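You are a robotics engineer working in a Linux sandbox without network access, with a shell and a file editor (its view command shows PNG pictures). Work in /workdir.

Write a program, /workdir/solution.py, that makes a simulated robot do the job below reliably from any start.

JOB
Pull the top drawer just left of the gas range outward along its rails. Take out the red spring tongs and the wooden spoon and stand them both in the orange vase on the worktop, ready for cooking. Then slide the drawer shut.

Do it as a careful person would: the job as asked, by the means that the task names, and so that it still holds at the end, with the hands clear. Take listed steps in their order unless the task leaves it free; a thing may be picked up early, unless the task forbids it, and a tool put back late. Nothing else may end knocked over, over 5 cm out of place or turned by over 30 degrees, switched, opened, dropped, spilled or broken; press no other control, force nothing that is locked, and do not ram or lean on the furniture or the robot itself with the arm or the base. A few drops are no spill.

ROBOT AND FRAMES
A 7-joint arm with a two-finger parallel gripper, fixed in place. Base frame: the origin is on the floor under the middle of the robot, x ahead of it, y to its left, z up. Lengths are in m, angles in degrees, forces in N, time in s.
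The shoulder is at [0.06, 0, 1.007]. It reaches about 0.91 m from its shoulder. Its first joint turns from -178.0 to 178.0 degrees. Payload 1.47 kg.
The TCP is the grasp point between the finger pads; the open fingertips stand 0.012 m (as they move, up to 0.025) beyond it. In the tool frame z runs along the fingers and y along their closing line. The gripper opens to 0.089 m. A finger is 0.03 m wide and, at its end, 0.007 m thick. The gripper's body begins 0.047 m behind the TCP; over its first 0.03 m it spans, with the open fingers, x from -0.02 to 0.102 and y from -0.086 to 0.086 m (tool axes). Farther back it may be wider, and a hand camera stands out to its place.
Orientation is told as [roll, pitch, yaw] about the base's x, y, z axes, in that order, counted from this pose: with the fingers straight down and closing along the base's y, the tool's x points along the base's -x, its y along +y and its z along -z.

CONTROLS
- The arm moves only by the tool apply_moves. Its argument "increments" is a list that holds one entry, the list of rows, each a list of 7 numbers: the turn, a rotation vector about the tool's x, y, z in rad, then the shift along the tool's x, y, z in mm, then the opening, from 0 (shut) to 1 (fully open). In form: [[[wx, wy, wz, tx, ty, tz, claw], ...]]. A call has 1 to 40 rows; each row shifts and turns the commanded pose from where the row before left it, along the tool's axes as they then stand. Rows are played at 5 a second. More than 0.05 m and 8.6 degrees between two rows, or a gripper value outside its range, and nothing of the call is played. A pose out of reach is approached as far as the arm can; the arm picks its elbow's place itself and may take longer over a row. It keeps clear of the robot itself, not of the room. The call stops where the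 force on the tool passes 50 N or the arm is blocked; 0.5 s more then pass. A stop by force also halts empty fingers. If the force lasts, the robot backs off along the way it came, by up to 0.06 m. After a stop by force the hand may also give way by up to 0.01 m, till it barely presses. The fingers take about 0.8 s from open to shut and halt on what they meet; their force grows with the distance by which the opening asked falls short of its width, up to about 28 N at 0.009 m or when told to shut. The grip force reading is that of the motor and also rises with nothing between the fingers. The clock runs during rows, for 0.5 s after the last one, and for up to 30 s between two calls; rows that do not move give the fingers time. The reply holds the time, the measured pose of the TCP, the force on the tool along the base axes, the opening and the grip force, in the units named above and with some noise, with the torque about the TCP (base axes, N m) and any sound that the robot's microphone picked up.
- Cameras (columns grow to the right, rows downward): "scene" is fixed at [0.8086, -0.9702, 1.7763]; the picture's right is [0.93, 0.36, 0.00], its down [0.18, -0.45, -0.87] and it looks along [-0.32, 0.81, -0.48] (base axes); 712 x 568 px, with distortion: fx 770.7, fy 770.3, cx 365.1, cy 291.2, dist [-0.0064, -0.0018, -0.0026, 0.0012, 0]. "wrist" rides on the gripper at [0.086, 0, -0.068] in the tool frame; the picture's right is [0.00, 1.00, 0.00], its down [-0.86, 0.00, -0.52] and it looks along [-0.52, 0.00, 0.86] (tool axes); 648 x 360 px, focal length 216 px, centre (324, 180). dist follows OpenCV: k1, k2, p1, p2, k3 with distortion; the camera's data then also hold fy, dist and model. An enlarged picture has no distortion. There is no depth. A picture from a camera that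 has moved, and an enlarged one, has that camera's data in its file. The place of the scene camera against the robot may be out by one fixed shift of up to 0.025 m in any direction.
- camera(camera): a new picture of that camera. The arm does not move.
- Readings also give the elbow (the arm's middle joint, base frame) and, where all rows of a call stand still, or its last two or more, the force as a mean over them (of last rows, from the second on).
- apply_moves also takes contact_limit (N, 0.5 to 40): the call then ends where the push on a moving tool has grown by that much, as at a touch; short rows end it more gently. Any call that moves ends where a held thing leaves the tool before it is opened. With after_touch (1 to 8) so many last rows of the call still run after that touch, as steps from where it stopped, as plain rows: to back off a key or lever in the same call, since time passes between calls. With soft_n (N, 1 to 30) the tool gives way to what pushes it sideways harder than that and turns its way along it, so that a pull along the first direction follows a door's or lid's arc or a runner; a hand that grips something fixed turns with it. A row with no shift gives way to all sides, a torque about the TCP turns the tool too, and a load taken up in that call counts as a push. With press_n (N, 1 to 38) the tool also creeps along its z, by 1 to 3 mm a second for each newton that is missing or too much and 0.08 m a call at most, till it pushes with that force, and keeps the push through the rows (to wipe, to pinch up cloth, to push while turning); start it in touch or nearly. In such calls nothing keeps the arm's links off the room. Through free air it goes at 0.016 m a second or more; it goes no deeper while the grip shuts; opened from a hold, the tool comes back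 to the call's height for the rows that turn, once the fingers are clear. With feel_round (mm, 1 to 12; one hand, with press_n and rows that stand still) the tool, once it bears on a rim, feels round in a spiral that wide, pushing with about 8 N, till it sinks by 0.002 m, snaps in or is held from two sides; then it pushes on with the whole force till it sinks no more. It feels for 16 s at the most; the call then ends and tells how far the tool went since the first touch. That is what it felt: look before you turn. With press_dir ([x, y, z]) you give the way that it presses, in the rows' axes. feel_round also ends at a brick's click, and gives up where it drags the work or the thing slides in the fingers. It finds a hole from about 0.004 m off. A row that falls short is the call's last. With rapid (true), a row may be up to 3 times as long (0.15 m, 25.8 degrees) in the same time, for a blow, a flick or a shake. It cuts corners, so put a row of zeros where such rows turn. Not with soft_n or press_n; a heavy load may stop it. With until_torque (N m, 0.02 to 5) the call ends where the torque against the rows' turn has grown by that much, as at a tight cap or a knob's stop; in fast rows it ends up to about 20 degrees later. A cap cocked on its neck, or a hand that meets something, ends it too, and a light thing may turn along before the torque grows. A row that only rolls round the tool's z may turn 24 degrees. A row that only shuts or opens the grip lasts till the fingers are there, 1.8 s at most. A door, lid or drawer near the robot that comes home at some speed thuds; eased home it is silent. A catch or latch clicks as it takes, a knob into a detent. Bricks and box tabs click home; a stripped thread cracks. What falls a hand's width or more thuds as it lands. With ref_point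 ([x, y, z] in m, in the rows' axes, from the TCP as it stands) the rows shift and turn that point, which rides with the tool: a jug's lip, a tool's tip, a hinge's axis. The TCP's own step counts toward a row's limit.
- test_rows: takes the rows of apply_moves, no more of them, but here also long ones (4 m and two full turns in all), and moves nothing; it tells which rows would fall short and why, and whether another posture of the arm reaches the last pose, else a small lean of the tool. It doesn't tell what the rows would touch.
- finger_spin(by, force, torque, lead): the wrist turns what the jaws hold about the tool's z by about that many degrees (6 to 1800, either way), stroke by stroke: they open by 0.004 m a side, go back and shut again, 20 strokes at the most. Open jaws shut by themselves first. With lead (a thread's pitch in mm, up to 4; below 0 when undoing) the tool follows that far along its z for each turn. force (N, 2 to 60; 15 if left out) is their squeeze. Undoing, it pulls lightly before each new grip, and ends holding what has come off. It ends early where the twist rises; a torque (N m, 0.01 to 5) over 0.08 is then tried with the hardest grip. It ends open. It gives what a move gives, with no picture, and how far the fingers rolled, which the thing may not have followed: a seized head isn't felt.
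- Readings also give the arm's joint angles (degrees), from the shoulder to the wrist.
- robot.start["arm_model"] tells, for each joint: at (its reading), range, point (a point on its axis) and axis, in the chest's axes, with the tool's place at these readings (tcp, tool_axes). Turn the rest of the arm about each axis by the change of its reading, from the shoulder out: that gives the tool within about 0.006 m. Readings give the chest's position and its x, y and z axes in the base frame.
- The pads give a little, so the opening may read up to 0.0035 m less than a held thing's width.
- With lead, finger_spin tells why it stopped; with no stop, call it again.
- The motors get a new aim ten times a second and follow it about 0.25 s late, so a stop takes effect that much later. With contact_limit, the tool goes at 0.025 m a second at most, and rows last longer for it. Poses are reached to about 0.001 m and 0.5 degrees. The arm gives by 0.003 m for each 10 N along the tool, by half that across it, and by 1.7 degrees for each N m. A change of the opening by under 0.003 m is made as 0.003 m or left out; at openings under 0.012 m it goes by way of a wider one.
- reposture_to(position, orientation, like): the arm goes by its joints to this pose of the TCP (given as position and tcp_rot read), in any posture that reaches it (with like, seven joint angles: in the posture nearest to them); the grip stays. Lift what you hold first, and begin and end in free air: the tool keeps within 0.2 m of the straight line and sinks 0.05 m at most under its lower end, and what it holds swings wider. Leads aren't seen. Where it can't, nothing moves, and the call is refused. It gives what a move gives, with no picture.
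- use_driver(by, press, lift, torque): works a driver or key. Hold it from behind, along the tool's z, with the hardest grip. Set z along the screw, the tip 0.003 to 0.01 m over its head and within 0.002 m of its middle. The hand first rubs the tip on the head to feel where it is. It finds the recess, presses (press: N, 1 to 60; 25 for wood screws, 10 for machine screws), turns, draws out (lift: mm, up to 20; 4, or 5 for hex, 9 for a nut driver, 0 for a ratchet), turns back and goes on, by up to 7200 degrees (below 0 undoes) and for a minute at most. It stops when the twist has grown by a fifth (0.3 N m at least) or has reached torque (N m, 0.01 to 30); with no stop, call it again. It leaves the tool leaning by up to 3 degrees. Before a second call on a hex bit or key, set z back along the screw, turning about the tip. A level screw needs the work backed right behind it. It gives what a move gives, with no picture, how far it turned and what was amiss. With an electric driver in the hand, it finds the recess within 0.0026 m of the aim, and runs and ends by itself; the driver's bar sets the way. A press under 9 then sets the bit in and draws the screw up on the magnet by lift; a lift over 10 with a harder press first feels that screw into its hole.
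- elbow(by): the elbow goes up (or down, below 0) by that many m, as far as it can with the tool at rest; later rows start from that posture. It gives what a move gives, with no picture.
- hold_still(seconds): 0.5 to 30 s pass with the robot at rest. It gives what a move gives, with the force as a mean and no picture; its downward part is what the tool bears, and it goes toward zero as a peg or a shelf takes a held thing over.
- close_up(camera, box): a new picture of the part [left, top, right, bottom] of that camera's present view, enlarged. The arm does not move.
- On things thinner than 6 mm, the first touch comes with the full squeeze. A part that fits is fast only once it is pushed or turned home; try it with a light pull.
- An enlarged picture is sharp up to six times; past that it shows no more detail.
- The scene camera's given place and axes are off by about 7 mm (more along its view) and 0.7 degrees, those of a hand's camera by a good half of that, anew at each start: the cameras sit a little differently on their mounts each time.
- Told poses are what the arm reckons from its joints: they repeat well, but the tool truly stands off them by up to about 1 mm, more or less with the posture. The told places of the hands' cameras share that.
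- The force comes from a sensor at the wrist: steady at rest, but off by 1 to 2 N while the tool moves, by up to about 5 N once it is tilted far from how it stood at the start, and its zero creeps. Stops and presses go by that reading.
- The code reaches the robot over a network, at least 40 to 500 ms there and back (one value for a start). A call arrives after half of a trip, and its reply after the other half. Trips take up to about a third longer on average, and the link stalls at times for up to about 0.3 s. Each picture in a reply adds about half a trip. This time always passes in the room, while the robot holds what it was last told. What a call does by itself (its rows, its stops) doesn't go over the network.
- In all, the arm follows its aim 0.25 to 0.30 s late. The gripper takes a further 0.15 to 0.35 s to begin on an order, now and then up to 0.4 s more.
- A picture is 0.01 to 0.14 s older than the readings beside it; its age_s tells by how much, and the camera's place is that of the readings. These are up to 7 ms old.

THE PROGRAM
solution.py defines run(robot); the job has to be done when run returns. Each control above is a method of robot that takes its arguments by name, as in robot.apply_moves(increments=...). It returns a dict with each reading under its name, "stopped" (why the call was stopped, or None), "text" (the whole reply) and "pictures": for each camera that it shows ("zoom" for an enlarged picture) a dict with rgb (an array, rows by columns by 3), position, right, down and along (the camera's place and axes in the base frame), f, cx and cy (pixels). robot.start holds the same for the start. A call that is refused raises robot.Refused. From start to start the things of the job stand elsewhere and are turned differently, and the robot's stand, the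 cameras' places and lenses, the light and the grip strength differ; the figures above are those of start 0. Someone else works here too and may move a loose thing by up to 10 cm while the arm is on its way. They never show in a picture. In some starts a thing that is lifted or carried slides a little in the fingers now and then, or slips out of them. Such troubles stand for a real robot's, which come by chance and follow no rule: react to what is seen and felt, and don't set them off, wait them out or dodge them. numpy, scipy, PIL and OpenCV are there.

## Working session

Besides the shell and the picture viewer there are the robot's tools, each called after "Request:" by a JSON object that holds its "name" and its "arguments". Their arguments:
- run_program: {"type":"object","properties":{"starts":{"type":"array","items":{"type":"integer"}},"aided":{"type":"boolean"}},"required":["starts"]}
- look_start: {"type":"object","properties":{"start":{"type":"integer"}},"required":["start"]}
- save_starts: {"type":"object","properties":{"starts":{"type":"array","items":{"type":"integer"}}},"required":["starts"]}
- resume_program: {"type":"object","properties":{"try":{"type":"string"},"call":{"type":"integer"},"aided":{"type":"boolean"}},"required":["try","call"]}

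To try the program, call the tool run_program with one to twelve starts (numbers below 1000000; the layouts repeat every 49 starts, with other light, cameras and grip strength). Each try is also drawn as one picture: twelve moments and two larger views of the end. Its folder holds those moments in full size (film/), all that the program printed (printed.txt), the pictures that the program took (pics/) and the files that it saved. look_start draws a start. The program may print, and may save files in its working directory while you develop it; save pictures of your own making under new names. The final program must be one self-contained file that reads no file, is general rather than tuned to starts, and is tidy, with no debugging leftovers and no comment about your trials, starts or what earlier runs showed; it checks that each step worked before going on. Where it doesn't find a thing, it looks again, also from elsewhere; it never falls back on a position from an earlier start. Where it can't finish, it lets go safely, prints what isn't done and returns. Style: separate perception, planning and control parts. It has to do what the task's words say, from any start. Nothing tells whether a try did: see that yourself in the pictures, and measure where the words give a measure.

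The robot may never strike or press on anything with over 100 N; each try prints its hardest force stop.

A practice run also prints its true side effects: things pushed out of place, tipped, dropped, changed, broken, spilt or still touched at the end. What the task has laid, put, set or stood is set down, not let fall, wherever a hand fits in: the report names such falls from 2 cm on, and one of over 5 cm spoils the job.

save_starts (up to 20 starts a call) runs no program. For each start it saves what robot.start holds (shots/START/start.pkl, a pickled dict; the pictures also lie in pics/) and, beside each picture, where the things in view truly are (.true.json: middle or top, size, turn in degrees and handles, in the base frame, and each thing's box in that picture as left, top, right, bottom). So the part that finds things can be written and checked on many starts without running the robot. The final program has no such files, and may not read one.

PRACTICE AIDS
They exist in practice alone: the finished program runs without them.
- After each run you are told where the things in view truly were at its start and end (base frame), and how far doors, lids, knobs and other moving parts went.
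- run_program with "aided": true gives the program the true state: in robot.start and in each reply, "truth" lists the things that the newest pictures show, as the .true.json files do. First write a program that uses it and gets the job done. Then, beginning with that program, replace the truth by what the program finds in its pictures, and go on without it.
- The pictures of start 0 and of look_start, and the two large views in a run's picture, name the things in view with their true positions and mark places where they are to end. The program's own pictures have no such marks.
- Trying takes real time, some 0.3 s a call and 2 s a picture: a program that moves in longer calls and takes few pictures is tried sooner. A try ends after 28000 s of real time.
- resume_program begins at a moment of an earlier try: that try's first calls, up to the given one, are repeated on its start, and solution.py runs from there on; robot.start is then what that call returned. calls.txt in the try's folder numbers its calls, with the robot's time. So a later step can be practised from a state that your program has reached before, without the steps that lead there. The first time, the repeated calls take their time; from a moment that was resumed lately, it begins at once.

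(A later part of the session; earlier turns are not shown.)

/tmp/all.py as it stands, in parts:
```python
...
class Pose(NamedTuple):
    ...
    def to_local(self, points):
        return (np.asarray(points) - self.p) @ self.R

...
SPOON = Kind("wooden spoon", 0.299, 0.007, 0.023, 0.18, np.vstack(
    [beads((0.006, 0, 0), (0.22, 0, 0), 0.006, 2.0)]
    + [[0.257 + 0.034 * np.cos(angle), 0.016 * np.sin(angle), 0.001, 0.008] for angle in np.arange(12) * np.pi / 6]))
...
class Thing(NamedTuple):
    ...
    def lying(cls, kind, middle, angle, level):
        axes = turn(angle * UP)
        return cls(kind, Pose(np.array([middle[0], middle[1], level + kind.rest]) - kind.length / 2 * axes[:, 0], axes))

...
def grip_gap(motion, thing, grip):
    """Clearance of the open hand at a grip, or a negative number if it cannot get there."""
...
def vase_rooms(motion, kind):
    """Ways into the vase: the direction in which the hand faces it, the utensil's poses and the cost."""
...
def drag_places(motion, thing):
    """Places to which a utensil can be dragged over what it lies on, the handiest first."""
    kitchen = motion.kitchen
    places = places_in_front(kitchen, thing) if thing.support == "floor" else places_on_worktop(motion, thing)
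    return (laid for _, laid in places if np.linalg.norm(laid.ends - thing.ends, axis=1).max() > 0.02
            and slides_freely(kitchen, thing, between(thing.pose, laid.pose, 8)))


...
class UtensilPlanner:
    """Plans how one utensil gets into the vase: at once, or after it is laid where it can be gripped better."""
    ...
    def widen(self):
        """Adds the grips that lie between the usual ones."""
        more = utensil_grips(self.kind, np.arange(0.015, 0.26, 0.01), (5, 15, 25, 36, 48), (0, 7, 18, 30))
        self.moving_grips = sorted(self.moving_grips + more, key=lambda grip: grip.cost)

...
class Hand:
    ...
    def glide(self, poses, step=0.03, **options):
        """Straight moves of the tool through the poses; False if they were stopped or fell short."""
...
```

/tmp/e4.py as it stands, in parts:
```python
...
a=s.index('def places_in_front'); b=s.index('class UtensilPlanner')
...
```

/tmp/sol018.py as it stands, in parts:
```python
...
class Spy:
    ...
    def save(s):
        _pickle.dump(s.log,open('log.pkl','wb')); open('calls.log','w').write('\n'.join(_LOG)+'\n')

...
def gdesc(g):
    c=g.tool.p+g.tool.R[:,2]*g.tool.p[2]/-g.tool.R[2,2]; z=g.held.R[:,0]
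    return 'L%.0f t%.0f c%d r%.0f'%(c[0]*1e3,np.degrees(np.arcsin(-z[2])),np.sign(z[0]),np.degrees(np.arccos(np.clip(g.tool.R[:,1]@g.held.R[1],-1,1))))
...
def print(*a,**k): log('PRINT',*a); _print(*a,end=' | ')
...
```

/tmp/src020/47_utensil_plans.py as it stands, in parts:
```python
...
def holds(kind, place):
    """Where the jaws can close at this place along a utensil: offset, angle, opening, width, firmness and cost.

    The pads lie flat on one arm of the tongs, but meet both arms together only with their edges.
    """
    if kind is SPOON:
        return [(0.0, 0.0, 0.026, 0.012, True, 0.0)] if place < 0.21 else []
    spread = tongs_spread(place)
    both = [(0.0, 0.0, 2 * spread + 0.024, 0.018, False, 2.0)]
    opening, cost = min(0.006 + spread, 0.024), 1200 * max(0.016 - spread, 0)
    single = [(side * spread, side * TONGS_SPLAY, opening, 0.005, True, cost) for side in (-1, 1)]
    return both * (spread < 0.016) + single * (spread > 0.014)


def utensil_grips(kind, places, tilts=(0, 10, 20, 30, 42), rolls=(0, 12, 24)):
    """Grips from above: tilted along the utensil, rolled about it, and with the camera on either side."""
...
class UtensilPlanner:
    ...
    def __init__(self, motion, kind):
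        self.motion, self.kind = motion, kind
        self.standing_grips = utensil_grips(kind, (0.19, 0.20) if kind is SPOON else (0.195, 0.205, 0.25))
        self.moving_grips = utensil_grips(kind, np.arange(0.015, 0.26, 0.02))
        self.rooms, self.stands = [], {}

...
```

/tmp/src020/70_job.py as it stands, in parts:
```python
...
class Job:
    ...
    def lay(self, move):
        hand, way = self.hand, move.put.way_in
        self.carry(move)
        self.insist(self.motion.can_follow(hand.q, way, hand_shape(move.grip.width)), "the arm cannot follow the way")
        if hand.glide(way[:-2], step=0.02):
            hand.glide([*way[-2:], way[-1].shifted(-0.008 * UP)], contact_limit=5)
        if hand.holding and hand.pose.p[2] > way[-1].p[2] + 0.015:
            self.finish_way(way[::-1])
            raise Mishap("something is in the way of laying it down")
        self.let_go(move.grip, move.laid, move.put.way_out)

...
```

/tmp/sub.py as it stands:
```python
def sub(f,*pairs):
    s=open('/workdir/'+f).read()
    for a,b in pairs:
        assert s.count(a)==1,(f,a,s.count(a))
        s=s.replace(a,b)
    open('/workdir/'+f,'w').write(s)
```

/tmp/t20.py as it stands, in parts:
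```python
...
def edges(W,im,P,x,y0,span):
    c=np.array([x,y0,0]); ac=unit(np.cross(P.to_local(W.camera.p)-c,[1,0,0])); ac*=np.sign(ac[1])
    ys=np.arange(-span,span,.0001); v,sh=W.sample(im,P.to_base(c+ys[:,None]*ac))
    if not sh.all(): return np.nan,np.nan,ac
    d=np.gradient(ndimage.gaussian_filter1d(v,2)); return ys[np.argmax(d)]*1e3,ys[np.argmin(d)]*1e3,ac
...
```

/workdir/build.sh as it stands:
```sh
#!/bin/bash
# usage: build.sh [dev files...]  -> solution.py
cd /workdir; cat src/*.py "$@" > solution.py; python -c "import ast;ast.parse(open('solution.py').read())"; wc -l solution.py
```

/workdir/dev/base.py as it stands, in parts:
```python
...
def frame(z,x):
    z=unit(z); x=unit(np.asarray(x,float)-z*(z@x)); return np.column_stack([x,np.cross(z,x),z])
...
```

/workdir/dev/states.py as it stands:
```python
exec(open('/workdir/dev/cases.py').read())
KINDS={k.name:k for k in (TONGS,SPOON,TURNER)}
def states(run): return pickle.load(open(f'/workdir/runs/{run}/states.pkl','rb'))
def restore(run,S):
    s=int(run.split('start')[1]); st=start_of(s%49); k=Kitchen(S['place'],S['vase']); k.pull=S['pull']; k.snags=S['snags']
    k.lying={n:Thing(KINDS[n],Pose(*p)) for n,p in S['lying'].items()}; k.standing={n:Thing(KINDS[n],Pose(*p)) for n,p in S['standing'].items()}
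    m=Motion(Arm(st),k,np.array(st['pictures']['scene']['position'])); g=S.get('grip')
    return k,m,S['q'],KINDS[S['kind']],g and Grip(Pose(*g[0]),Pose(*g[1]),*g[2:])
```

```bash
cd /workdir && cat > /tmp/t173.py <<'E'
exec(open('/workdir/dev/states.py').read())
for run in sys.argv[1:]:
    SS=[S for S in states(run) if S['what']=='move' and S['kind']==SPOON.name]
    k,m,q,kind,_=restore(run,SS[0]); th=k.lying[kind.name]
    print(run,'pull %.3f'%k.pull,'spoon',k.frame.to_local(th.ends).round(3)[:,:2].tolist(), 'n states',len(SS))
    P=UtensilPlanner(m,kind); P.rooms,P.stands=vase_rooms(m,kind),{}
    for wide in (0,1):
        if wide: P.widen()
        for name in ('drag','relay'):
            t=time.time(); o=getattr(P,name)(q,th)
            print('  ',wide,name,o and ('%.1f'%o[0],gdesc(o[1].grip),'%.1f'%o[1].grip.cost,k.frame.to_local(o[1].laid.ends).round(2)[:,:2].tolist()),'%.0fs'%(time.time()-t),flush=True)
        print('   places',len(list(drag_places(m,th))),'static grips',sorted({gdesc(g).split()[0] for g in P.moving_grips if grip_gap(m,th,g)>.003}))
E
OMP_NUM_THREADS=1 timeout 560 python3 /tmp/t173.py 021_start173 020_start939906 018_start83 017_start86 017_start90
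```

```text
021_start173 pull 0.251 spoon [[-0.047, 0.019], [0.252, 0.019]] n states 4
   0 drag None 0s
   0 relay ('16.8', 'L15 y0 t-20 c-1 r0', '4.4', [[0.02, 0.13], [0.16, -0.13]]) 6s
   places 21 static grips ['L15', 'L35', 'L55']
   1 drag ('16.6', 'L55 y0 t-36 c-1 r0', '5.4', [[-0.08, 0.02], [0.22, 0.02]]) 1s
   1 relay ('17.6', 'L25 y0 t-25 c-1 r0', '4.7', [[0.02, 0.13], [0.16, -0.13]]) 6s
   places 21 static grips ['L15', 'L25', 'L35', 'L45', 'L55', 'L65', 'L75']
020_start939906 pull 0.252 spoon [[-0.065, 0.021], [0.234, 0.022]] n states 2
   0 drag None 0s
   0 relay ('16.3', 'L15 y0 t-10 c-1 r0', '3.6', [[0.02, 0.13], [0.16, -0.13]]) 2s
   places 16 static grips ['L15', 'L35', 'L55', 'L75']
   1 drag None 3s
   1 relay ('16.0', 'L25 y0 t-15 c-1 r0', '3.6', [[0.02, 0.13], [0.16, -0.13]]) 2s
   places 16 static grips ['L15', 'L25', 'L35', 'L45', 'L55', 'L65', 'L75', 'L85', 'L95']
018_start83 pull 0.301 spoon [[-0.116, 0.021], [0.183, 0.019]] n states 3
   0 drag ('12.6', 'L35 y0 t10 c1 r0', '2.9', [[-0.22, 0.02], [0.08, 0.02]]) 1s
   0 relay ('14.4', 'L15 y0 t-0 c1 r0', '3.4', [[0.02, 0.13], [0.16, -0.13]]) 4s
   places 16 static grips ['L115', 'L15', 'L35', 'L55', 'L75', 'L95']
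   1 drag ('12.6', 'L35 y0 t10 c1 r0', '2.9', [[-0.22, 0.02], [0.08, 0.02]]) 2s
   1 relay ('14.4', 'L15 y0 t5 c1 r0', '3.4', [[0.02, 0.13], [0.16, -0.13]]) 9s
   places 16 static grips ['L105', 'L115', 'L125', 'L135', 'L145', 'L15', 'L25', 'L35', 'L45', 'L55', 'L65', 'L75', 'L85', 'L95']
017_start86 pull 0.257 spoon [[-0.072, 0.022], [0.227, 0.024]] n states 2
   0 drag None 1s
   0 relay ('13.4', 'L35 y0 t-20 c-1 r0', '3.7', [[0.02, 0.13], [0.16, -0.13]]) 2s
   places 16 static grips ['L15', 'L35', 'L55', 'L75']
   1 drag ('15.9', 'L85 y0 t-36 c-1 r0', '4.3', [[-0.11, 0.02], [0.19, 0.02]]) 2s
   1 relay ('12.9', 'L35 y0 t-15 c-1 r0', '3.3', [[0.02, 0.13], [0.16, -0.13]]) 2s
   places 16 static grips ['L15', 'L25', 'L35', 'L45', 'L55', 'L65', 'L75', 'L85', 'L95']
017_start90 pull 0.255 spoon [[-0.133, -0.015], [0.166, -0.013]] n states 5
   0 drag ('12.1', 'L55 y0 t-0 c1 r0', '2.0', [[-0.17, -0.01], [0.13, -0.01]]) 0s
   0 relay ('15.8', 'L95 y0 t-20 c-1 r0', '1.6', [[0.02, 0.13], [0.16, -0.13]]) 3s
   places 4 static grips ['L115', 'L135', 'L15', 'L35', 'L55', 'L75', 'L95']
   1 drag ('12.1', 'L55 y0 t-0 c1 r0', '2.0', [[-0.17, -0.01], [0.13, -0.01]]) 1s
   1 relay ('15.1', 'L75 y0 t-5 c-1 r0', '1.3', [[0.02, 0.13], [0.16, -0.13]]) 5s
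   places 4 static grips ['L105', 'L115', 'L125', 'L135', 'L145', 'L15', 'L155', 'L25', 'L35', 'L45', 'L55', 'L65', 'L75', 'L85', 'L95']
```

```bash
cd /workdir && python3 - <<'E'
exec(open('/workdir/dev/sub.py').read())
sub('src/47_utensil_plans.py',
("        return [(0.0, 0.0, 0.026, 0.012, True, 0.0)] if place < 0.21 else []",
 "        return [(0.0, 0.0, 0.026, 0.012, True, 400 * max(0.025 - place, 0))] if place < 0.21 else []"),
("    The pads lie flat on one arm of the tongs, but meet both arms together only with their edges.\n",
 "    The pads lie flat on one arm of the tongs, but meet both arms together only with their edges.\n    The spoon pivots easily in a grip on the very end of its handle.\n"),
("self.moving_grips = utensil_grips(kind, np.arange(0.015, 0.26, 0.02))","self.moving_grips = utensil_grips(kind, np.arange(0.035, 0.26, 0.02))"))
sub('src/70_job.py',("        if hand.glide(way[:-2], step=0.02):","        if hand.glide(way[:-2], step=0.02, contact_limit=8):"))
E
sed -n '/def glide/,/def /p' src/*.py | head -50; sed -n '/def put_away\|def move_utensil\|def store/,/def /p' src/70_job.py | head -60; grep -n "widen" src/*.py; ./build.sh; OMP_NUM_THREADS=1 timeout 500 python3 /tmp/t173.py 021_start173 020_start939906 017_start86 021_start161
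```

```text
    def glide(self, poses, step=0.03, **options):
        """Straight moves of the tool through the poses; False if they were stopped or fell short."""
        path = subdivide([self.pose, *poses], step, 7.0)
        rows = [[*map(float, first.R.T @ turn_between(first.R, second.R)),
                 *map(float, 1000 * first.to_local(second.p)), self.claw]
                for first, second in zip(path, path[1:])]
        if self._play(rows, **options) and np.linalg.norm(self.pose.p - path[-1].p) > 0.012:
            self.stopped = "the arm fell short"
        return not self.stopped

    def shift(self, shift, **options):
src/47_utensil_plans.py:361:    def widen(self):
src/70_job.py:248:                    planner.widen()
2552 solution.py
021_start173 pull 0.251 spoon [[-0.047, 0.019], [0.252, 0.019]] n states 4
   0 drag None 0s
   0 relay ('18.9', 'L35 y0 t-30 c-1 r0', '5.0', [[0.02, 0.13], [0.16, -0.13]]) 4s
   places 21 static grips ['L35', 'L55']
   1 drag ('16.6', 'L55 y0 t-36 c-1 r0', '5.4', [[-0.08, 0.02], [0.22, 0.02]]) 1s
   1 relay ('17.6', 'L25 y0 t-25 c-1 r0', '4.7', [[0.02, 0.13], [0.16, -0.13]]) 6s
   places 21 static grips ['L15', 'L25', 'L35', 'L45', 'L55', 'L65', 'L75']
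020_start939906 pull 0.252 spoon [[-0.065, 0.021], [0.234, 0.022]] n states 2
   0 drag None 0s
   0 relay ('16.1', 'L35 y0 t-20 c-1 r0', '3.7', [[0.0, -0.07], [0.26, 0.07]]) 2s
   places 16 static grips ['L35', 'L55', 'L75']
   1 drag None 2s
   1 relay ('16.0', 'L25 y0 t-15 c-1 r0', '3.6', [[0.02, 0.13], [0.16, -0.13]]) 2s
   places 16 static grips ['L15', 'L25', 'L35', 'L45', 'L55', 'L65', 'L75', 'L85', 'L95']
017_start86 pull 0.257 spoon [[-0.072, 0.022], [0.227, 0.024]] n states 2
   0 drag None 0s
   0 relay ('13.5', 'L35 y0 t-20 c-1 r0', '3.7', [[0.02, 0.13], [0.16, -0.13]]) 2s
   places 16 static grips ['L35', 'L55', 'L75']
   1 drag ('15.9', 'L85 y0 t-36 c-1 r0', '4.3', [[-0.11, 0.02], [0.19, 0.02]]) 2s
   1 relay ('13.4', 'L35 y0 t-15 c-1 r0', '3.3', [[0.02, 0.13], [0.16, -0.13]]) 2s
   places 16 static grips ['L15', 'L25', 'L35', 'L45', 'L55', 'L65', 'L75', 'L85', 'L95']
021_start161 pull 0.252 spoon [[-0.11, 0.02], [0.189, 0.022]] n states 3
   0 drag ('13.5', 'L35 y0 t-0 c1 r0', '2.7', [[-0.14, 0.02], [0.16, 0.02]]) 1s
   0 relay ('17.8', 'L75 y0 t-20 c-1 r0', '2.3', [[0.02, -0.13], [0.16, 0.13]]) 2s
   places 9 static grips ['L115', 'L35', 'L55', 'L75', 'L95']
   1 drag ('13.9', 'L35 y0 t5 c1 r0', '2.7', [[-0.17, 0.02], [0.13, 0.02]]) 1s
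   1 relay ('17.5', 'L75 y0 t-20 c-1 r0', '2.3', [[0.02, -0.13], [0.16, 0.13]]) 2s
   places 9 static grips ['L105', 'L115', 'L125', 'L135', 'L15', 'L25', 'L35', 'L45', 'L55', 'L65', 'L75', 'L85', 'L95']
```

```bash
cd /workdir && python3 dev/lint.py; ./build.sh; cp solution.py dev/sol022.py; rm -rf /tmp/src022; cp -r src /tmp/src022; grep -n -i "truth\|aided\|debug\|trial\|open(\|pickle\|layout\|start [0-9]" solution.py; grep -n "^import\|^from" solution.py; python3 -c "
import random; r=random.SystemRandom(); s=[r.randrange(1000,1000000) for _ in range(12)]; print(s,[x%49 for x in s])"
```

```text
long way_up 34
long route 33
2552 solution.py
457:        trials = best + np.stack(np.meshgrid(*axes), -1).reshape(-1, len(steps))
458:        scores = np.concatenate([score(part) for part in np.array_split(trials, len(trials) // 500 + 1)])
459:        best, steps, reach = trials[np.argmax(scores)], steps / 2.5, np.minimum(reach, 2)
744:def on_trial(places, points):
745:    """Points told in the kitchen's axes, for each of the kitchen's trial places (x, y and angle)."""
753:    """How well each trial place explains the light worktop and cupboards beside the dark range and floor."""
758:        values, shown = view.sample(image, on_trial(places, points))
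760:    front, end = np.split(contrast(view, image, on_trial(places, WORKTOP_OUTLINE.flanks(reach)))[0], 2, -1)
761:    cupboards = contrast(view, image, on_trial(places, CUPBOARD_OUTLINE.flanks(1.5 * reach)))[0]
795:        return contrast(view, image, on_trial(places, WORKTOP_OUTLINE.flanks(reach)))[0]
1091:    trials = np.array([(*neck, *foot, rise, facing) for neck, foot, rise, facing
1094:                                   for part in np.array_split(trials, len(trials) // 400)], 1)
1098:    starts = [trial + matcher.fit(lambda numbers: posing(trial + numbers), steps, steps, 0.1, 1)
1099:              for trial in trials[np.argsort(0.3 * shown - clear)[:4]]]
1715:def room_to_open(motion, way):
2524:            hand.glide([room_to_open(self.motion, way)])
6:import warnings
7:from functools import cached_property, lru_cache, partial
8:from itertools import islice, product
9:from typing import NamedTuple
11:import cv2
12:import numpy as np
13:from scipy import ndimage
14:from scipy.optimize import least_squares
15:from scipy.spatial.transform import Rotation
[718850, 532746, 313825, 365903, 452828, 51708, 291369, 275178, 344974, 271079, 571986, 764289] [20, 18, 29, 20, 19, 13, 15, 43, 14, 11, 9, 36]
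```

Request:
{"name": "run_program", "arguments": {"starts": [718850,532746,313825,365903,452828,51708,291369,275178,344974,271079,571986,764289]}}

```text
start 718850: the program ran to its end; ended at 349 s after 158 calls; force stops 0; side effects: none; picture: runs/022_start718850/film.png
truly, at the start (base frame, m): pan cabinet right drawer middle [0.64, 0.363, 0.77], slid to 0.0 (shut 0.0, open 0.4); vase middle [0.573, 0.586, 1.0], turned -23.0 degrees
truly, at the end (base frame, m): pan cabinet right drawer middle [0.64, 0.363, 0.77], slid to 0.0 (shut 0.0, open 0.4); tongs middle [0.565, 0.602, 1.06], turned 49.0 degrees; vase middle [0.574, 0.586, 1.0], turned -23.0 degrees; wooden spoon middle [0.556, 0.578, 1.057], turned -158.0 degrees
truly, parts that move: pan cabinet right drawer slides from 0 (shut) to 400 (open) mm: 0 at the start, 0 to 272.5 on the way, 0 at the end; left front burner knob turns from 0 (shut) to 180 (open) degrees: 0 at the start, 0 to 0 on the way, 0 at the end; left rear burner knob turns from 0 (shut) to 180 (open) degrees: 0 at the start, 0 to 0 on the way, 0 at the end; pan cabinet right door turns from 0 (shut) to 100 (open) degrees: 0 at the start, 0 to 0 on the way, 0 at the end; pan cabinet left drawer slides from 0 (shut) to 400 (open) mm: 0 at the start, 0 to 0 on the way, 0 at the end
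Done: the tongs and the spoon stand in the vase, and the drawer is shut.

start 532746: the program ran to its end; ended at 517 s after 182 calls; force stops 0; side effects: none; picture: runs/022_start532746/film.png
truly, at the start (base frame, m): pan cabinet right drawer middle [0.609, 0.403, 0.77], slid to 0.0 (shut 0.0, open 0.4); vase middle [0.658, 0.324, 1.0], turned -154.0 degrees
truly, at the end (base frame, m): pan cabinet right drawer middle [0.609, 0.403, 0.77], slid to 0.0 (shut 0.0, open 0.4); vase middle [0.658, 0.324, 1.0], turned -154.0 degrees; wooden spoon middle [0.676, 0.323, 1.059], turned 2.0 degrees
truly, parts that move: pan cabinet right drawer slides from 0 (shut) to 400 (open) mm: 0 at the start, 0 to 250.7 on the way, 0 at the end; left front burner knob turns from 0 (shut) to 180 (open) degrees: 0 at the start, 0 to 0 on the way, 0 at the end; left rear burner knob turns from 0 (shut) to 180 (open) degrees: 0 at the start, 0 to 0 on the way, 0 at the end; pan cabinet right door turns from 0 (shut) to 100 (open) degrees: 0 at the start, 0 to 0 on the way, 0 at the end; pan cabinet left drawer slides from 0 (shut) to 400 (open) mm: 0 at the start, 0 to 0 on the way, 0 at the end
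The tongs: stopped in row 7: the held thing left the tool; the commanded pose is now the measured one
The tongs: stopped in row 3: the held thing left the tool; the commanded pose is now the measured one
The wooden spoon: stopped in row 2: the held thing left the tool; the commanded pose is now the measured one
Not done: standing the tongs in the vase (no grip on the tongs is within reach)

start 313825: the program ran to its end; ended at 259 s after 119 calls; force stops 0; side effects: none; picture: runs/022_start313825/film.png
truly, at the start (base frame, m): pan cabinet right drawer middle [0.347, 0.759, 0.77], slid to 0.0 (shut 0.0, open 0.4); vase middle [0.442, 0.634, 1.0], turned -38.0 degrees
truly, at the end (base frame, m): pan cabinet right drawer middle [0.347, 0.759, 0.77], slid to 0.0 (shut 0.0, open 0.4); tongs middle [0.43, 0.646, 1.062], turned 83.0 degrees; vase middle [0.442, 0.634, 1.0], turned -38.0 degrees; wooden spoon middle [0.432, 0.614, 1.06], turned -121.0 degrees
truly, parts that move: pan cabinet right drawer slides from 0 (shut) to 400 (open) mm: 0 at the start, 0 to 350.2 on the way, 0 at the end; left front burner knob turns from 0 (shut) to 180 (open) degrees: 0 at the start, 0 to 0 on the way, 0 at the end; left rear burner knob turns from 0 (shut) to 180 (open) degrees: 0 at the start, 0 to 0 on the way, 0 at the end; pan cabinet right door turns from 0 (shut) to 100 (open) degrees: 0 at the start, 0 to 0 on the way, 0 at the end
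Done: the tongs and the spoon stand in the vase, and the drawer is shut.

start 365903: the program ran to its end; ended at 336 s after 144 calls; force stops 0; side effects: none; picture: runs/022_start365903/film.png
truly, at the start (base frame, m): pan cabinet right drawer middle [0.64, 0.363, 0.77], slid to 0.0 (shut 0.0, open 0.4); vase middle [0.573, 0.586, 1.0], turned -23.0 degrees
truly, at the end (base frame, m): pan cabinet right drawer middle [0.64, 0.363, 0.77], slid to 0.0 (shut 0.0, open 0.4); tongs middle [0.564, 0.601, 1.061], turned 76.0 degrees; vase middle [0.573, 0.586, 1.0], turned -23.0 degrees; wooden spoon middle [0.564, 0.563, 1.061], turned -114.0 degrees
truly, parts that move: pan cabinet right drawer slides from 0 (shut) to 400 (open) mm: 0 at the start, 0 to 272.3 on the way, 0 at the end; left front burner knob turns from 0 (shut) to 180 (open) degrees: 0 at the start, 0 to 0 on the way, 0 at the end; left rear burner knob turns from 0 (shut) to 180 (open) degrees: 0 at the start, 0 to 0 on the way, 0 at the end; pan cabinet right door turns from 0 (shut) to 100 (open) degrees: 0 at the start, 0 to 0 on the way, 0 at the end; pan cabinet left drawer slides from 0 (shut) to 400 (open) mm: 0 at the start, 0 to 0 on the way, 0 at the end
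Done: the tongs and the spoon stand in the vase, and the drawer is shut.

start 452828: the program ran to its end; ended at 283 s after 122 calls; force stops 0; side effects: none; picture: runs/022_start452828/film.png
truly, at the start (base frame, m): pan cabinet right drawer middle [0.809, -0.247, 0.77], slid to 0.0 (shut 0.0, open 0.4); vase middle [0.805, -0.133, 1.0], turned 104.0 degrees
truly, at the end (base frame, m): pan cabinet right drawer middle [0.809, -0.247, 0.77], slid to 0.0 (shut 0.0, open 0.4); tongs middle [0.814, -0.116, 1.064], turned 4.0 degrees; vase middle [0.805, -0.133, 1.0], turned 104.0 degrees; wooden spoon middle [0.785, -0.138, 1.057], turned -166.0 degrees
truly, parts that move: pan cabinet right drawer slides from 0 (shut) to 400 (open) mm: 0 at the start, 0 to 387.3 on the way, 0 at the end; left front burner knob turns from 0 (shut) to 180 (open) degrees: 0 at the start, 0 to 0 on the way, 0 at the end; left rear burner knob turns from 0 (shut) to 180 (open) degrees: 0 at the start, 0 to 0 on the way, 0 at the end; pan cabinet right door turns from 0 (shut) to 100 (open) degrees: 0 at the start, 0 to 0 on the way, 0 at the end; pan cabinet left drawer slides from 0 (shut) to 400 (open) mm: 0 at the start, 0 to 0 on the way, 0 at the end
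Done: the tongs and the spoon stand in the vase, and the drawer is shut.

start 51708: the program ran to its end; ended at 272 s after 139 calls; force stops 0; side effects: none; picture: runs/022_start51708/film.png
truly, at the start (base frame, m): pan cabinet right drawer middle [0.346, 0.559, 0.77], slid to 0.0 (shut 0.0, open 0.4); vase middle [0.251, 0.73, 1.0], turned -124.0 degrees
truly, at the end (base frame, m): pan cabinet right drawer middle [0.346, 0.559, 0.77], slid to 0.0 (shut 0.0, open 0.4); vase middle [0.251, 0.73, 1.0], turned -124.0 degrees
truly, parts that move: pan cabinet right drawer slides from 0 (shut) to 400 (open) mm: 0 at the start, 0 to 152.5 on the way, 0 at the end; left front burner knob turns from 0 (shut) to 180 (open) degrees: 0 at the start, 0 to 0 on the way, 0 at the end; left rear burner knob turns from 0 (shut) to 180 (open) degrees: 0 at the start, 0 to 0 on the way, 0 at the end; pan cabinet right door turns from 0 (shut) to 100 (open) degrees: 0 at the start, 0 to 0 on the way, 0 at the end; pan cabinet left drawer slides from 0 (shut) to 400 (open) mm: 0 at the start, 0 to 0 on the way, 0 at the end
Not done: standing the tongs in the vase (the tongs cannot be found); standing the wooden spoon in the vase (no grip on the wooden spoon is within reach)

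start 291369: the program ran to its end; ended at 289 s after 124 calls; force stops 0; side effects: none; picture: runs/022_start291369/film.png
truly, at the start (base frame, m): pan cabinet right drawer middle [0.709, -0.397, 0.77], slid to 0.0 (shut 0.0, open 0.4); vase middle [0.791, -0.237, 1.0], turned 50.0 degrees
truly, at the end (base frame, m): pan cabinet right drawer middle [0.709, -0.397, 0.77], slid to -0.0 (shut 0.0, open 0.4); tongs middle [0.807, -0.244, 1.063], turned -83.0 degrees; vase middle [0.791, -0.237, 1.0], turned 50.0 degrees; wooden spoon middle [0.787, -0.215, 1.059], turned 97.0 degrees
truly, parts that move: pan cabinet right drawer slides from 0 (shut) to 400 (open) mm: 0 at the start, 0 to 388.7 on the way, -0 at the end; left front burner knob turns from 0 (shut) to 180 (open) degrees: 0 at the start, 0 to 0 on the way, 0 at the end; left rear burner knob turns from 0 (shut) to 180 (open) degrees: 0 at the start, 0 to 0 on the way, 0 at the end; pan cabinet right door turns from 0 (shut) to 100 (open) degrees: 0 at the start, 0 to 0 on the way, 0 at the end; pan cabinet left drawer slides from 0 (shut) to 400 (open) mm: 0 at the start, 0 to 0 on the way, 0 at the end
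Done: the tongs and the spoon stand in the vase, and the drawer is shut.

start 275178: the program ran to its end; ended at 490 s after 187 calls; force stops 0; side effects: none; picture: runs/022_start275178/film.png
truly, at the start (base frame, m): pan cabinet right drawer middle [0.357, 0.716, 0.77], slid to 0.0 (shut 0.0, open 0.4); vase middle [0.447, 0.708, 1.0], turned -156.0 degrees
truly, at the end (base frame, m): pan cabinet right drawer middle [0.357, 0.716, 0.77], slid to 0.0 (shut 0.0, open 0.4); tongs middle [0.439, 0.725, 1.063], turned 64.0 degrees; vase middle [0.447, 0.708, 1.0], turned -156.0 degrees; wooden spoon middle [0.439, 0.689, 1.057], turned -112.0 degrees
truly, parts that move: pan cabinet right drawer slides from 0 (shut) to 400 (open) mm: 0 at the start, 0 to 297.6 on the way, 0 at the end; left front burner knob turns from 0 (shut) to 180 (open) degrees: 0 at the start, 0 to 0 on the way, 0 at the end; left rear burner knob turns from 0 (shut) to 180 (open) degrees: 0 at the start, 0 to 0 on the way, 0 at the end; pan cabinet right door turns from 0 (shut) to 100 (open) degrees: 0 at the start, 0 to 0 on the way, 0 at the end
Done: the tongs and the spoon stand in the vase, and the drawer is shut.

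start 344974: the program ran to its end; ended at 303 s after 126 calls; force stops 0; side effects: none; picture: runs/022_start344974/film.png
truly, at the start (base frame, m): pan cabinet right drawer middle [0.247, 0.659, 0.77], slid to 0.0 (shut 0.0, open 0.4); vase middle [0.118, 0.776, 1.0], turned 141.0 degrees
truly, at the end (base frame, m): pan cabinet right drawer middle [0.247, 0.659, 0.77], slid to 0.0 (shut 0.0, open 0.4); tongs middle [0.11, 0.791, 1.063], turned 64.0 degrees; vase middle [0.118, 0.776, 1.0], turned 141.0 degrees; wooden spoon middle [0.113, 0.757, 1.058], turned -112.0 degrees
truly, parts that move: pan cabinet right drawer slides from 0 (shut) to 400 (open) mm: 0 at the start, 0 to 253 on the way, 0 at the end; left front burner knob turns from 0 (shut) to 180 (open) degrees: 0 at the start, 0 to 0 on the way, 0 at the end; pan cabinet right door turns from 0 (shut) to 100 (open) degrees: 0 at the start, 0 to 0 on the way, 0 at the end; plate cupboard right door turns from 0 (shut) to 100 (open) degrees: 0 at the start, 0 to 0 on the way, 0 at the end; pan cabinet left drawer slides from 0 (shut) to 400 (open) mm: 0 at the start, 0 to 0 on the way, 0 at the end; oven temperature knob turns from 0 (shut) to 260 (open) degrees: 0 at the start, 0 to 0 on the way, 0 at the end
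Done: the tongs and the spoon stand in the vase, and the drawer is shut.

start 271079: the program ran to its end; ended at 286 s after 115 calls; force stops 0; side effects: none; picture: runs/022_start271079/film.png
truly, at the start (base frame, m): pan cabinet right drawer middle [0.433, -0.711, 0.77], slid to 0.0 (shut 0.0, open 0.4); vase middle [0.354, -0.737, 1.0], turned -103.0 degrees
truly, at the end (base frame, m): pan cabinet right drawer middle [0.433, -0.711, 0.77], slid to 0.0 (shut 0.0, open 0.4); tongs middle [0.369, -0.747, 1.063], turned -86.0 degrees; vase middle [0.354, -0.737, 1.0], turned -103.0 degrees; wooden spoon middle [0.356, -0.715, 1.06], turned 84.0 degrees
truly, parts that move: pan cabinet right drawer slides from 0 (shut) to 400 (open) mm: 0 at the start, 0 to 387.9 on the way, 0 at the end; left front burner knob turns from 0 (shut) to 180 (open) degrees: 0 at the start, 0 to 0 on the way, 0 at the end; pan cabinet right door turns from 0 (shut) to 100 (open) degrees: 0 at the start, 0 to 0 on the way, 0 at the end
The wooden spoon: stopped in row 7: the held thing left the tool; the commanded pose is now the measured one
Done: the tongs and the spoon stand in the vase, and the drawer is shut.

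start 571986: the program ran to its end; ended at 282 s after 117 calls; force stops 0; side effects: none; picture: runs/022_start571986/film.png
truly, at the start (base frame, m): pan cabinet right drawer middle [0.859, -0.147, 0.77], slid to 0.0 (shut 0.0, open 0.4); vase middle [0.848, -0.174, 1.0], turned 44.0 degrees
truly, at the end (base frame, m): pan cabinet right drawer middle [0.859, -0.147, 0.77], slid to 0.0 (shut 0.0, open 0.4); tongs middle [0.861, -0.16, 1.063], turned -12.0 degrees; vase middle [0.848, -0.174, 1.0], turned 44.0 degrees; wooden spoon middle [0.827, -0.173, 1.057], turned -178.0 degrees
truly, parts that move: pan cabinet right drawer slides from 0 (shut) to 400 (open) mm: 0 at the start, 0 to 387.8 on the way, 0 at the end; left front burner knob turns from 0 (shut) to 180 (open) degrees: 0 at the start, 0 to 0 on the way, 0 at the end; left rear burner knob turns from 0 (shut) to 180 (open) degrees: 0 at the start, 0 to 0 on the way, 0 at the end; pan cabinet right door turns from 0 (shut) to 100 (open) degrees: 0 at the start, 0 to 0 on the way, 0 at the end
The wooden spoon: stopped in row 6: the held thing left the tool; the commanded pose is now the measured one
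Done: the tongs and the spoon stand in the vase, and the drawer is shut.

start 764289: the program ran to its end; ended at 642 s after 320 calls; force stops 0; side effects: none; picture: runs/022_start764289/film.png
truly, at the start (base frame, m): pan cabinet right drawer middle [0.746, 0.398, 0.77], slid to 0.0 (shut 0.0, open 0.4); vase middle [0.776, 0.328, 1.0], turned -93.0 degrees
truly, at the end (base frame, m): pan cabinet right drawer middle [0.746, 0.398, 0.77], slid to 0.0 (shut 0.0, open 0.4); tongs middle [0.785, 0.242, 0.948], turned -32.0 degrees; vase middle [0.861, 0.329, 1.0], turned -92.0 degrees; wooden spoon middle [0.88, 0.327, 1.057], turned -3.0 degrees
truly, parts that move: pan cabinet right drawer slides from 0 (shut) to 400 (open) mm: 0 at the start, 0 to 387.8 on the way, 0 at the end; left front burner knob turns from 0 (shut) to 180 (open) degrees: 0 at the start, 0 to 0 on the way, 0 at the end; left rear burner knob turns from 0 (shut) to 180 (open) degrees: 0 at the start, 0 to 0 on the way, 0 at the end; pan cabinet right door turns from 0 (shut) to 100 (open) degrees: 0 at the start, 0 to 0 on the way, 0 at the end
The tongs: it cannot be stood in the vase as it is held
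The tongs: the held thing left the tool; the commanded pose is now the measured one
The tongs: stopped in row 9: the force on the tool changed by as much as was asked; the commanded pose now lies on the row's line, as far along as the tool got
The tongs: it does not lie where it was seen
The tongs: it does not lie where it was seen
The tongs: it does not lie where it was seen
The tongs: it does not lie where it was seen
The tongs: it does not lie where it was seen
The tongs: it does not lie where it was seen
The tongs: it does not lie where it was seen
The tongs: it does not lie where it was seen
The tongs: it does not lie where it was seen
The tongs: it does not lie where it was seen
The tongs: it does not lie where it was seen
The tongs: it does not lie where it was seen
The tongs: it does not lie where it was seen
The tongs: it does not lie where it was seen
The tongs: it does not lie where it was seen
The tongs: it does not lie where it was seen
The tongs: it does not lie where it was seen
The tongs: it does not lie where it was seen
The tongs: it does not lie where it was seen
The tongs: it does not lie where it was seen
The tongs: it does not lie where it was seen
The tongs: it does not lie where it was seen
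Not done: standing the tongs in the vase (the tongs would not go into the vase)
```

View /workdir/runs/022_start764289/film.png

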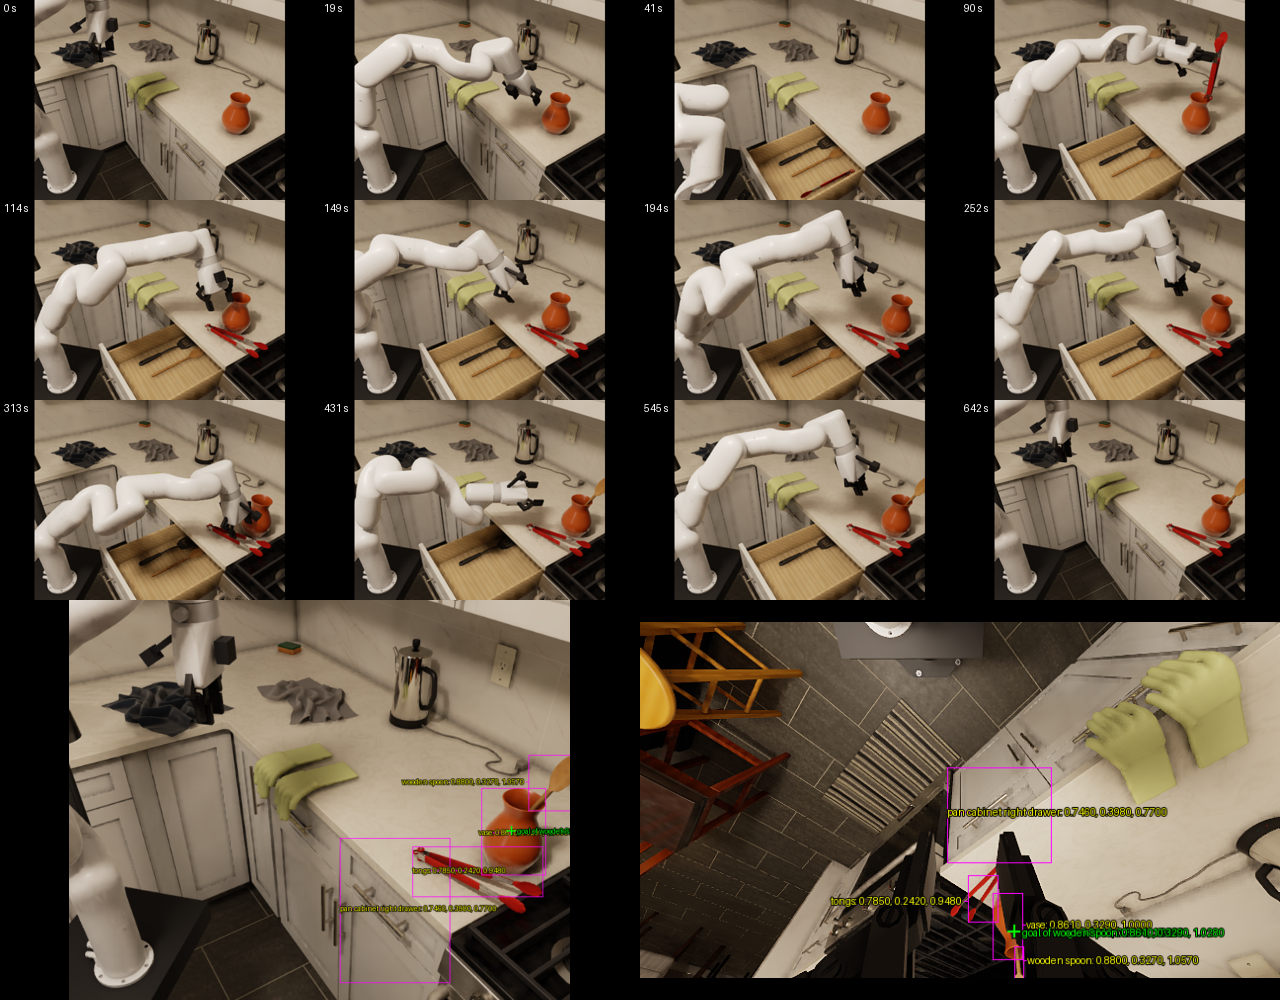

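```bash
cd /workdir; ls runs/022_start764289 runs/022_start764289/pics | head -150 | tr '\n' ' '; echo; sed -n 1,140p runs/022_start764289/calls.txt | cut -c1-110 | awk 'NR>25' | tr '\n' ';' | cut -c1-6000
```

```text
runs/022_start764289: calls.txt film film.png pics printed.txt solution.py  runs/022_start764289/pics: 000_scene.json 000_scene.png 000_wrist.json 000_wrist.png 001_scene.json 001_scene.png 002_wrist.json 002_wrist.png 007_wrist.json 007_wrist.png 010_wrist.json 010_wrist.png 013_wrist.json 013_wrist.png 015_wrist.json 015_wrist.png 017_wrist.json 017_wrist.png 018_scene.json 018_scene.png 032_zoom.json 032_zoom.png 037_wrist.json 037_wrist.png 041_wrist.json 041_wrist.png 044_wrist.json 044_wrist.png 053_zoom.json 053_zoom.png 056_zoom.json 056_zoom.png 057_wrist.json 057_wrist.png 068_zoom.json 068_zoom.png 069_wrist.json 069_wrist.png 073_zoom.json 073_zoom.png 075_zoom.json 075_zoom.png 076_wrist.json 076_wrist.png 079_zoom.json 079_zoom.png 080_wrist.json 080_wrist.png 082_zoom.json 082_zoom.png 086_wrist.json 086_wrist.png 090_wrist.json 090_wrist.png 094_wrist.json 094_wrist.png 100_wrist.json 100_wrist.png 103_wrist.json 103_wrist.png 109_wrist.json 109_wrist.png 114_zoom.json 114_zoom.png 117_wrist.json 117_wrist.png 121_wrist.json 121_wrist.png 122_zoom.json 122_zoom.png 125_wrist.json 125_wrist.png 129_wrist.json 129_wrist.png 130_zoom.json 130_zoom.png 133_wrist.json 133_wrist.png 138_wrist.json 138_wrist.png 140_wrist.json 140_wrist.png 144_zoom.json 144_zoom.png 147_wrist.json 147_wrist.png 151_wrist.json 151_wrist.png 152_zoom.json 152_zoom.png 155_wrist.json 155_wrist.png 159_wrist.json 159_wrist.png 160_zoom.json 160_zoom.png 163_wrist.json 163_wrist.png 167_wrist.json 167_wrist.png 168_zoom.json 168_zoom.png 171_wrist.json 171_wrist.png 175_wrist.json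 175_wrist.png 176_zoom.json 176_zoom.png 179_wrist.json 179_wrist.png 183_wrist.json 183_wrist.png 184_zoom.json 184_zoom.png 187_wrist.json 187_wrist.png 190_wrist.json 190_wrist.png 191_zoom.json 191_zoom.png 195_wrist.json 195_wrist.png 198_wrist.json 198_wrist.png 199_zoom.json 199_zoom.png 205_wrist.json 205_wrist.png 209_wrist.json 209_wrist.png 212_wrist.json 212_wrist.png 219_zoom.json 219_zoom.png 224_wrist.json 224_wrist.png 228_wrist.json 228_wrist.png 231_wrist.json 231_wrist.png 237_zoom.json 
26 38.7 s apply_moves;27 39.0 s close_up;28 40.9 s apply_moves;29 42.5 s reposture_to;30 44.4 s reposture_to;31 44.5 s camera;32 51.6 s apply_moves;33 54.0 s reposture_to;34 54.1 s camera;35 60.4 s apply_moves;36 60.5 s camera;37 63.4 s apply_moves;38 64.3 s apply_moves;39 65.8 s apply_moves;40 78.5 s apply_moves;41 80.2 s reposture_to;42 81.9 s reposture_to;43 82.0 s close_up;44 84.2 s apply_moves;45 84.4 s close_up;46 84.8 s camera;47 88.8 s apply_moves;48 89.6 s apply_moves;49 90.8 s apply_moves;50 92.5 s apply_moves;51 93.7 s apply_moves;52 94.6 s apply_moves;53 95.8 s apply_moves;54 96.7 s apply_moves;55 96.8 s close_up;56 97.0 s camera;57 100.3 s apply_moves;58 102.4 s reposture_to;59 102.6 s close_up;60 104.9 s apply_moves;61 105.1 s close_up;62 105.5 s camera;63 108.5 s apply_moves;64 108.7 s close_up;65 108.9 s camera;66 112.2 s reposture_to;67 112.3 s close_up;68 114.5 s apply_moves;69 116.9 s reposture_to;70 117.0 s camera;71 121.6 s reposture_to;72 123.7 s reposture_to;73 123.8 s camera;74 129.2 s reposture_to;75 131.3 s reposture_to;76 131.5 s camera;77 137.0 s reposture_to;78 138.9 s reposture_to;79 140.9 s reposture_to;80 142.8 s reposture_to;81 143.0 s camera;82 148.6 s reposture_to;83 148.7 s camera;84 158.0 s apply_moves;85 159.2 s reposture_to;86 160.8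 s reposture_to;87 161.9 s reposture_to;88 162.1 s camera;89 165.3 s apply_moves;90 166.2 s apply_moves;91 167.9 s apply_moves;92 168.0 s close_up;93 170.2 s apply_moves;94 172.6 s reposture_to;95 172.7 s camera;96 180.8 s apply_moves;97 182.1 s reposture_to;98 182.2 s camera;99 182.7 s close_up;100 184.8 s apply_moves;101 186.4 s reposture_to;102 186.5 s camera;103 194.4 s apply_moves;104 196.4 s reposture_to;105 196.6 s camera;106 197.0 s close_up;107 199.0 s apply_moves;108 201.2 s reposture_to;109 201.3 s camera;110 212.4 s apply_moves;111 214.2 s reposture_to;112 216.2 s reposture_to;113 216.3 s camera;114 220.2 s apply_moves;115 220.3 s camera;116 221.4 s apply_moves;117 224.1 s apply_moves;118 224.3 s close_up;119 226.2 s apply_moves;120 228.4 s reposture_to;121 228.5 s camera;122 236.2 s apply_moves;123 238.1 s reposture_to;124 238.2 s camera;125 238.7 s close_up;126 240.6 s apply_moves;127 242.9 s reposture_to;128 243.0 s camera;129 251.9 s apply_moves;130 253.4 s reposture_to;131 253.6 s camera;132 254.0 s close_up;133 256.0 s apply_moves;134 257.7 s reposture_to;135 257.8 s camera;136 265.4 s apply_moves;137 267.5 s reposture_to;138 267.7 s camera;139 268.1 s close_up;140 270.1 s apply_moves;
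```

```bash
cd /workdir && cat dev/mont.py | head -30; python3 - <<'E'
from PIL import Image, ImageDraw
d='/workdir/runs/022_start764289/pics/'
names=['053_zoom','056_zoom','057_wrist','068_zoom','069_wrist','073_zoom','075_zoom','076_wrist','079_zoom','080_wrist','082_zoom','086_wrist']
W,H=420,330
M=Image.new('RGB',(4*W,3*H))
for i,n in enumerate(names):
    im=Image.open(d+n+'.png').convert('RGB'); im.thumbnail((W,H)); ImageDraw.Draw(im).text((3,3),n,fill='yellow'); M.paste(im,(i%4*W,i//4*H))
M.save('/tmp/v/a.png')
E
sed -n '/    def stand(self/,/^def run/p' src/70_job.py
```

```text
import sys,glob
from PIL import Image, ImageDraw
def mont(files,out,cols=3,size=None):
    ims=[Image.open(f).convert('RGB') for f in files]
    w,h=size or ims[0].size
    W=Image.new('RGB',(cols*w,((len(ims)+cols-1)//cols)*h))
    for i,(im,f) in enumerate(zip(ims,files)):
        im=im.copy(); 
        sc=min(w/im.width,h/im.height); im=im.resize((int(im.width*sc),int(im.height*sc)))
        ImageDraw.Draw(im).text((2,2),'/'.join(f.split('/')[-3::2]),fill=(0,255,0))
        W.paste(im,((i%cols)*w,(i//cols)*h))
    W.save(out)
if __name__=='__main__':
    mont(sys.argv[3:],sys.argv[1],int(sys.argv[2]))
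    def stand(self, kind, move):
        """Stands the held utensil in the vase, planning anew after each try that does not reach its floor."""
        gripped, self.kitchen.snags = move.grip, np.zeros((0, 4))
        for attempt in range(6):
            grip, done = self.try_to_stand(kind, move, gripped, 0.016 if attempt < 3 else 0.035)
            if done:
                return
            move = stand_held(self.motion, self.hand.q, kind, grip)
            self.insist(move, "it cannot be stood in the vase as it is held")
        raise Mishap("it does not reach the vase's floor")

    def lower(self, way, axis):
        """Lowers the held utensil along the way till it bears on something, giving way to pushes from the side."""
        hand, free = self.hand, self.hand.torque
        ahead = [*way, way[-1].shifted(-0.015 * axis)]
        for _ in range(4):
            hand.glide(ahead, contact_limit=3)
            push = np.cross(UP, hand.torque - free)
            if not hand.holding or hand.pose.p[2] < way[-1].p[2] + 0.012 or np.linalg.norm(push) < 0.06:
                return
            aside = 0.004 * unit(push)
            ahead = [pose.shifted(aside) for pose in ahead if pose.p[2] < hand.pose.p[2] - 0.003]
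            hand.shift(aside + 0.003 * UP)

    def hover(self, kind, move, gripped):
        """Brings the held utensil over the vase's mouth, steering by how the cameras show both.

        Tells the grip as it was last seen, and the way from beside the vase to its floor, or None if that is not clear.
        """
        hand, kitchen, motion, planned_vase = self.hand, self.kitchen, self.motion, self.kitchen.vase
        grip, way, shape = move.grip, move.put.way_in, hand_shape(move.grip.width)
        moved = self.track_vase(self.cameras.scene(kitchen.vase))
        if (moved or 0) > 0.015 or not motion.can_follow(hand.q, way, shape):
            return grip, None
        for _ in range(3):
            self.insist(hand.glide(self.rest_of(way[:HOVER_STEP + 1]), step=0.02))
            scene = self.cameras.scene(kitchen.vase)
            self.track_vase(scene)
            grip = self.held_now(kind, gripped, scene)
            way_back = way[HOVER_STEP::-1]
            way = [tool.carry(move.grip.held).shifted(kitchen.vase - planned_vase).carry(grip.held.inverse())
                   for tool in move.put.way_in]
            if not (motion.path_gap(way, shape, ignore=tuple(kitchen.standing)) > 0
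                    and motion.path_gap(way, shape) > -NUDGE - 0.002
                    and motion.can_follow(hand.q, way[HOVER_STEP:], shape)):
                self.insist(self.finish_way(way_back))
                return grip, None
            if np.linalg.norm(way[HOVER_STEP].to_base(grip.held.p) - hand.pose.to_base(grip.held.p)) < 0.01:
                break
        return grip, way

    def try_to_stand(self, kind, move, gripped, tolerance):
        """One try at the vase; tells the grip as it was last seen, and whether the utensil was left standing."""
        hand, kitchen = self.hand, self.kitchen
        self.carry(move)
        grip, way = self.hover(kind, move, gripped)
        if not way:
            return grip, False
        self.lower(way[HOVER_STEP:], way[-1].carry(grip.held).R[:, 0])
        if not hand.holding:
            self.leave_vase(kind, move)
            raise Mishap("it has slipped out at the vase")
        grip = self.held_now(kind, gripped, self.cameras.scene(kitchen.vase))
        standing = hand.pose.carry(grip.held)
        passing = standing.p + standing.R[:, 0] * (VASE_NECK_Z - standing.p[2]) / standing.R[2, 0]
        if standing.p[2] < VASE_FLOOR_Z + tolerance and np.linalg.norm((passing - kitchen.vase)[:2]) < 0.033:
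            kitchen.standing[kind.name] = Thing(kind, standing)
            self.leave_vase(kind, move)
            return grip, True
        kitchen.snags = np.vstack([kitchen.snags, [*standing.p, 0.008]])
        self.insist(self.finish_way(way[::-1]))
        return grip, False

    def leave_vase(self, kind, move):
        """Opens the jaws and draws the hand off the utensil, from wherever the lowering has ended.

        The spoon's bowl would catch behind half-open pads, so they open fully as soon as there is room.
        """
        hand, away = self.hand, move.put.way_out
        way = [hand.pose.shifted(pose.p - away[0].p) for pose in away]
        hand.set_width(move.grip.opening)
        if kind is SPOON:
            hand.glide([room_to_open(self.motion, way)])
            hand.set_width(FULL_OPENING)
        self.finish_way(way)


def run(robot):
```

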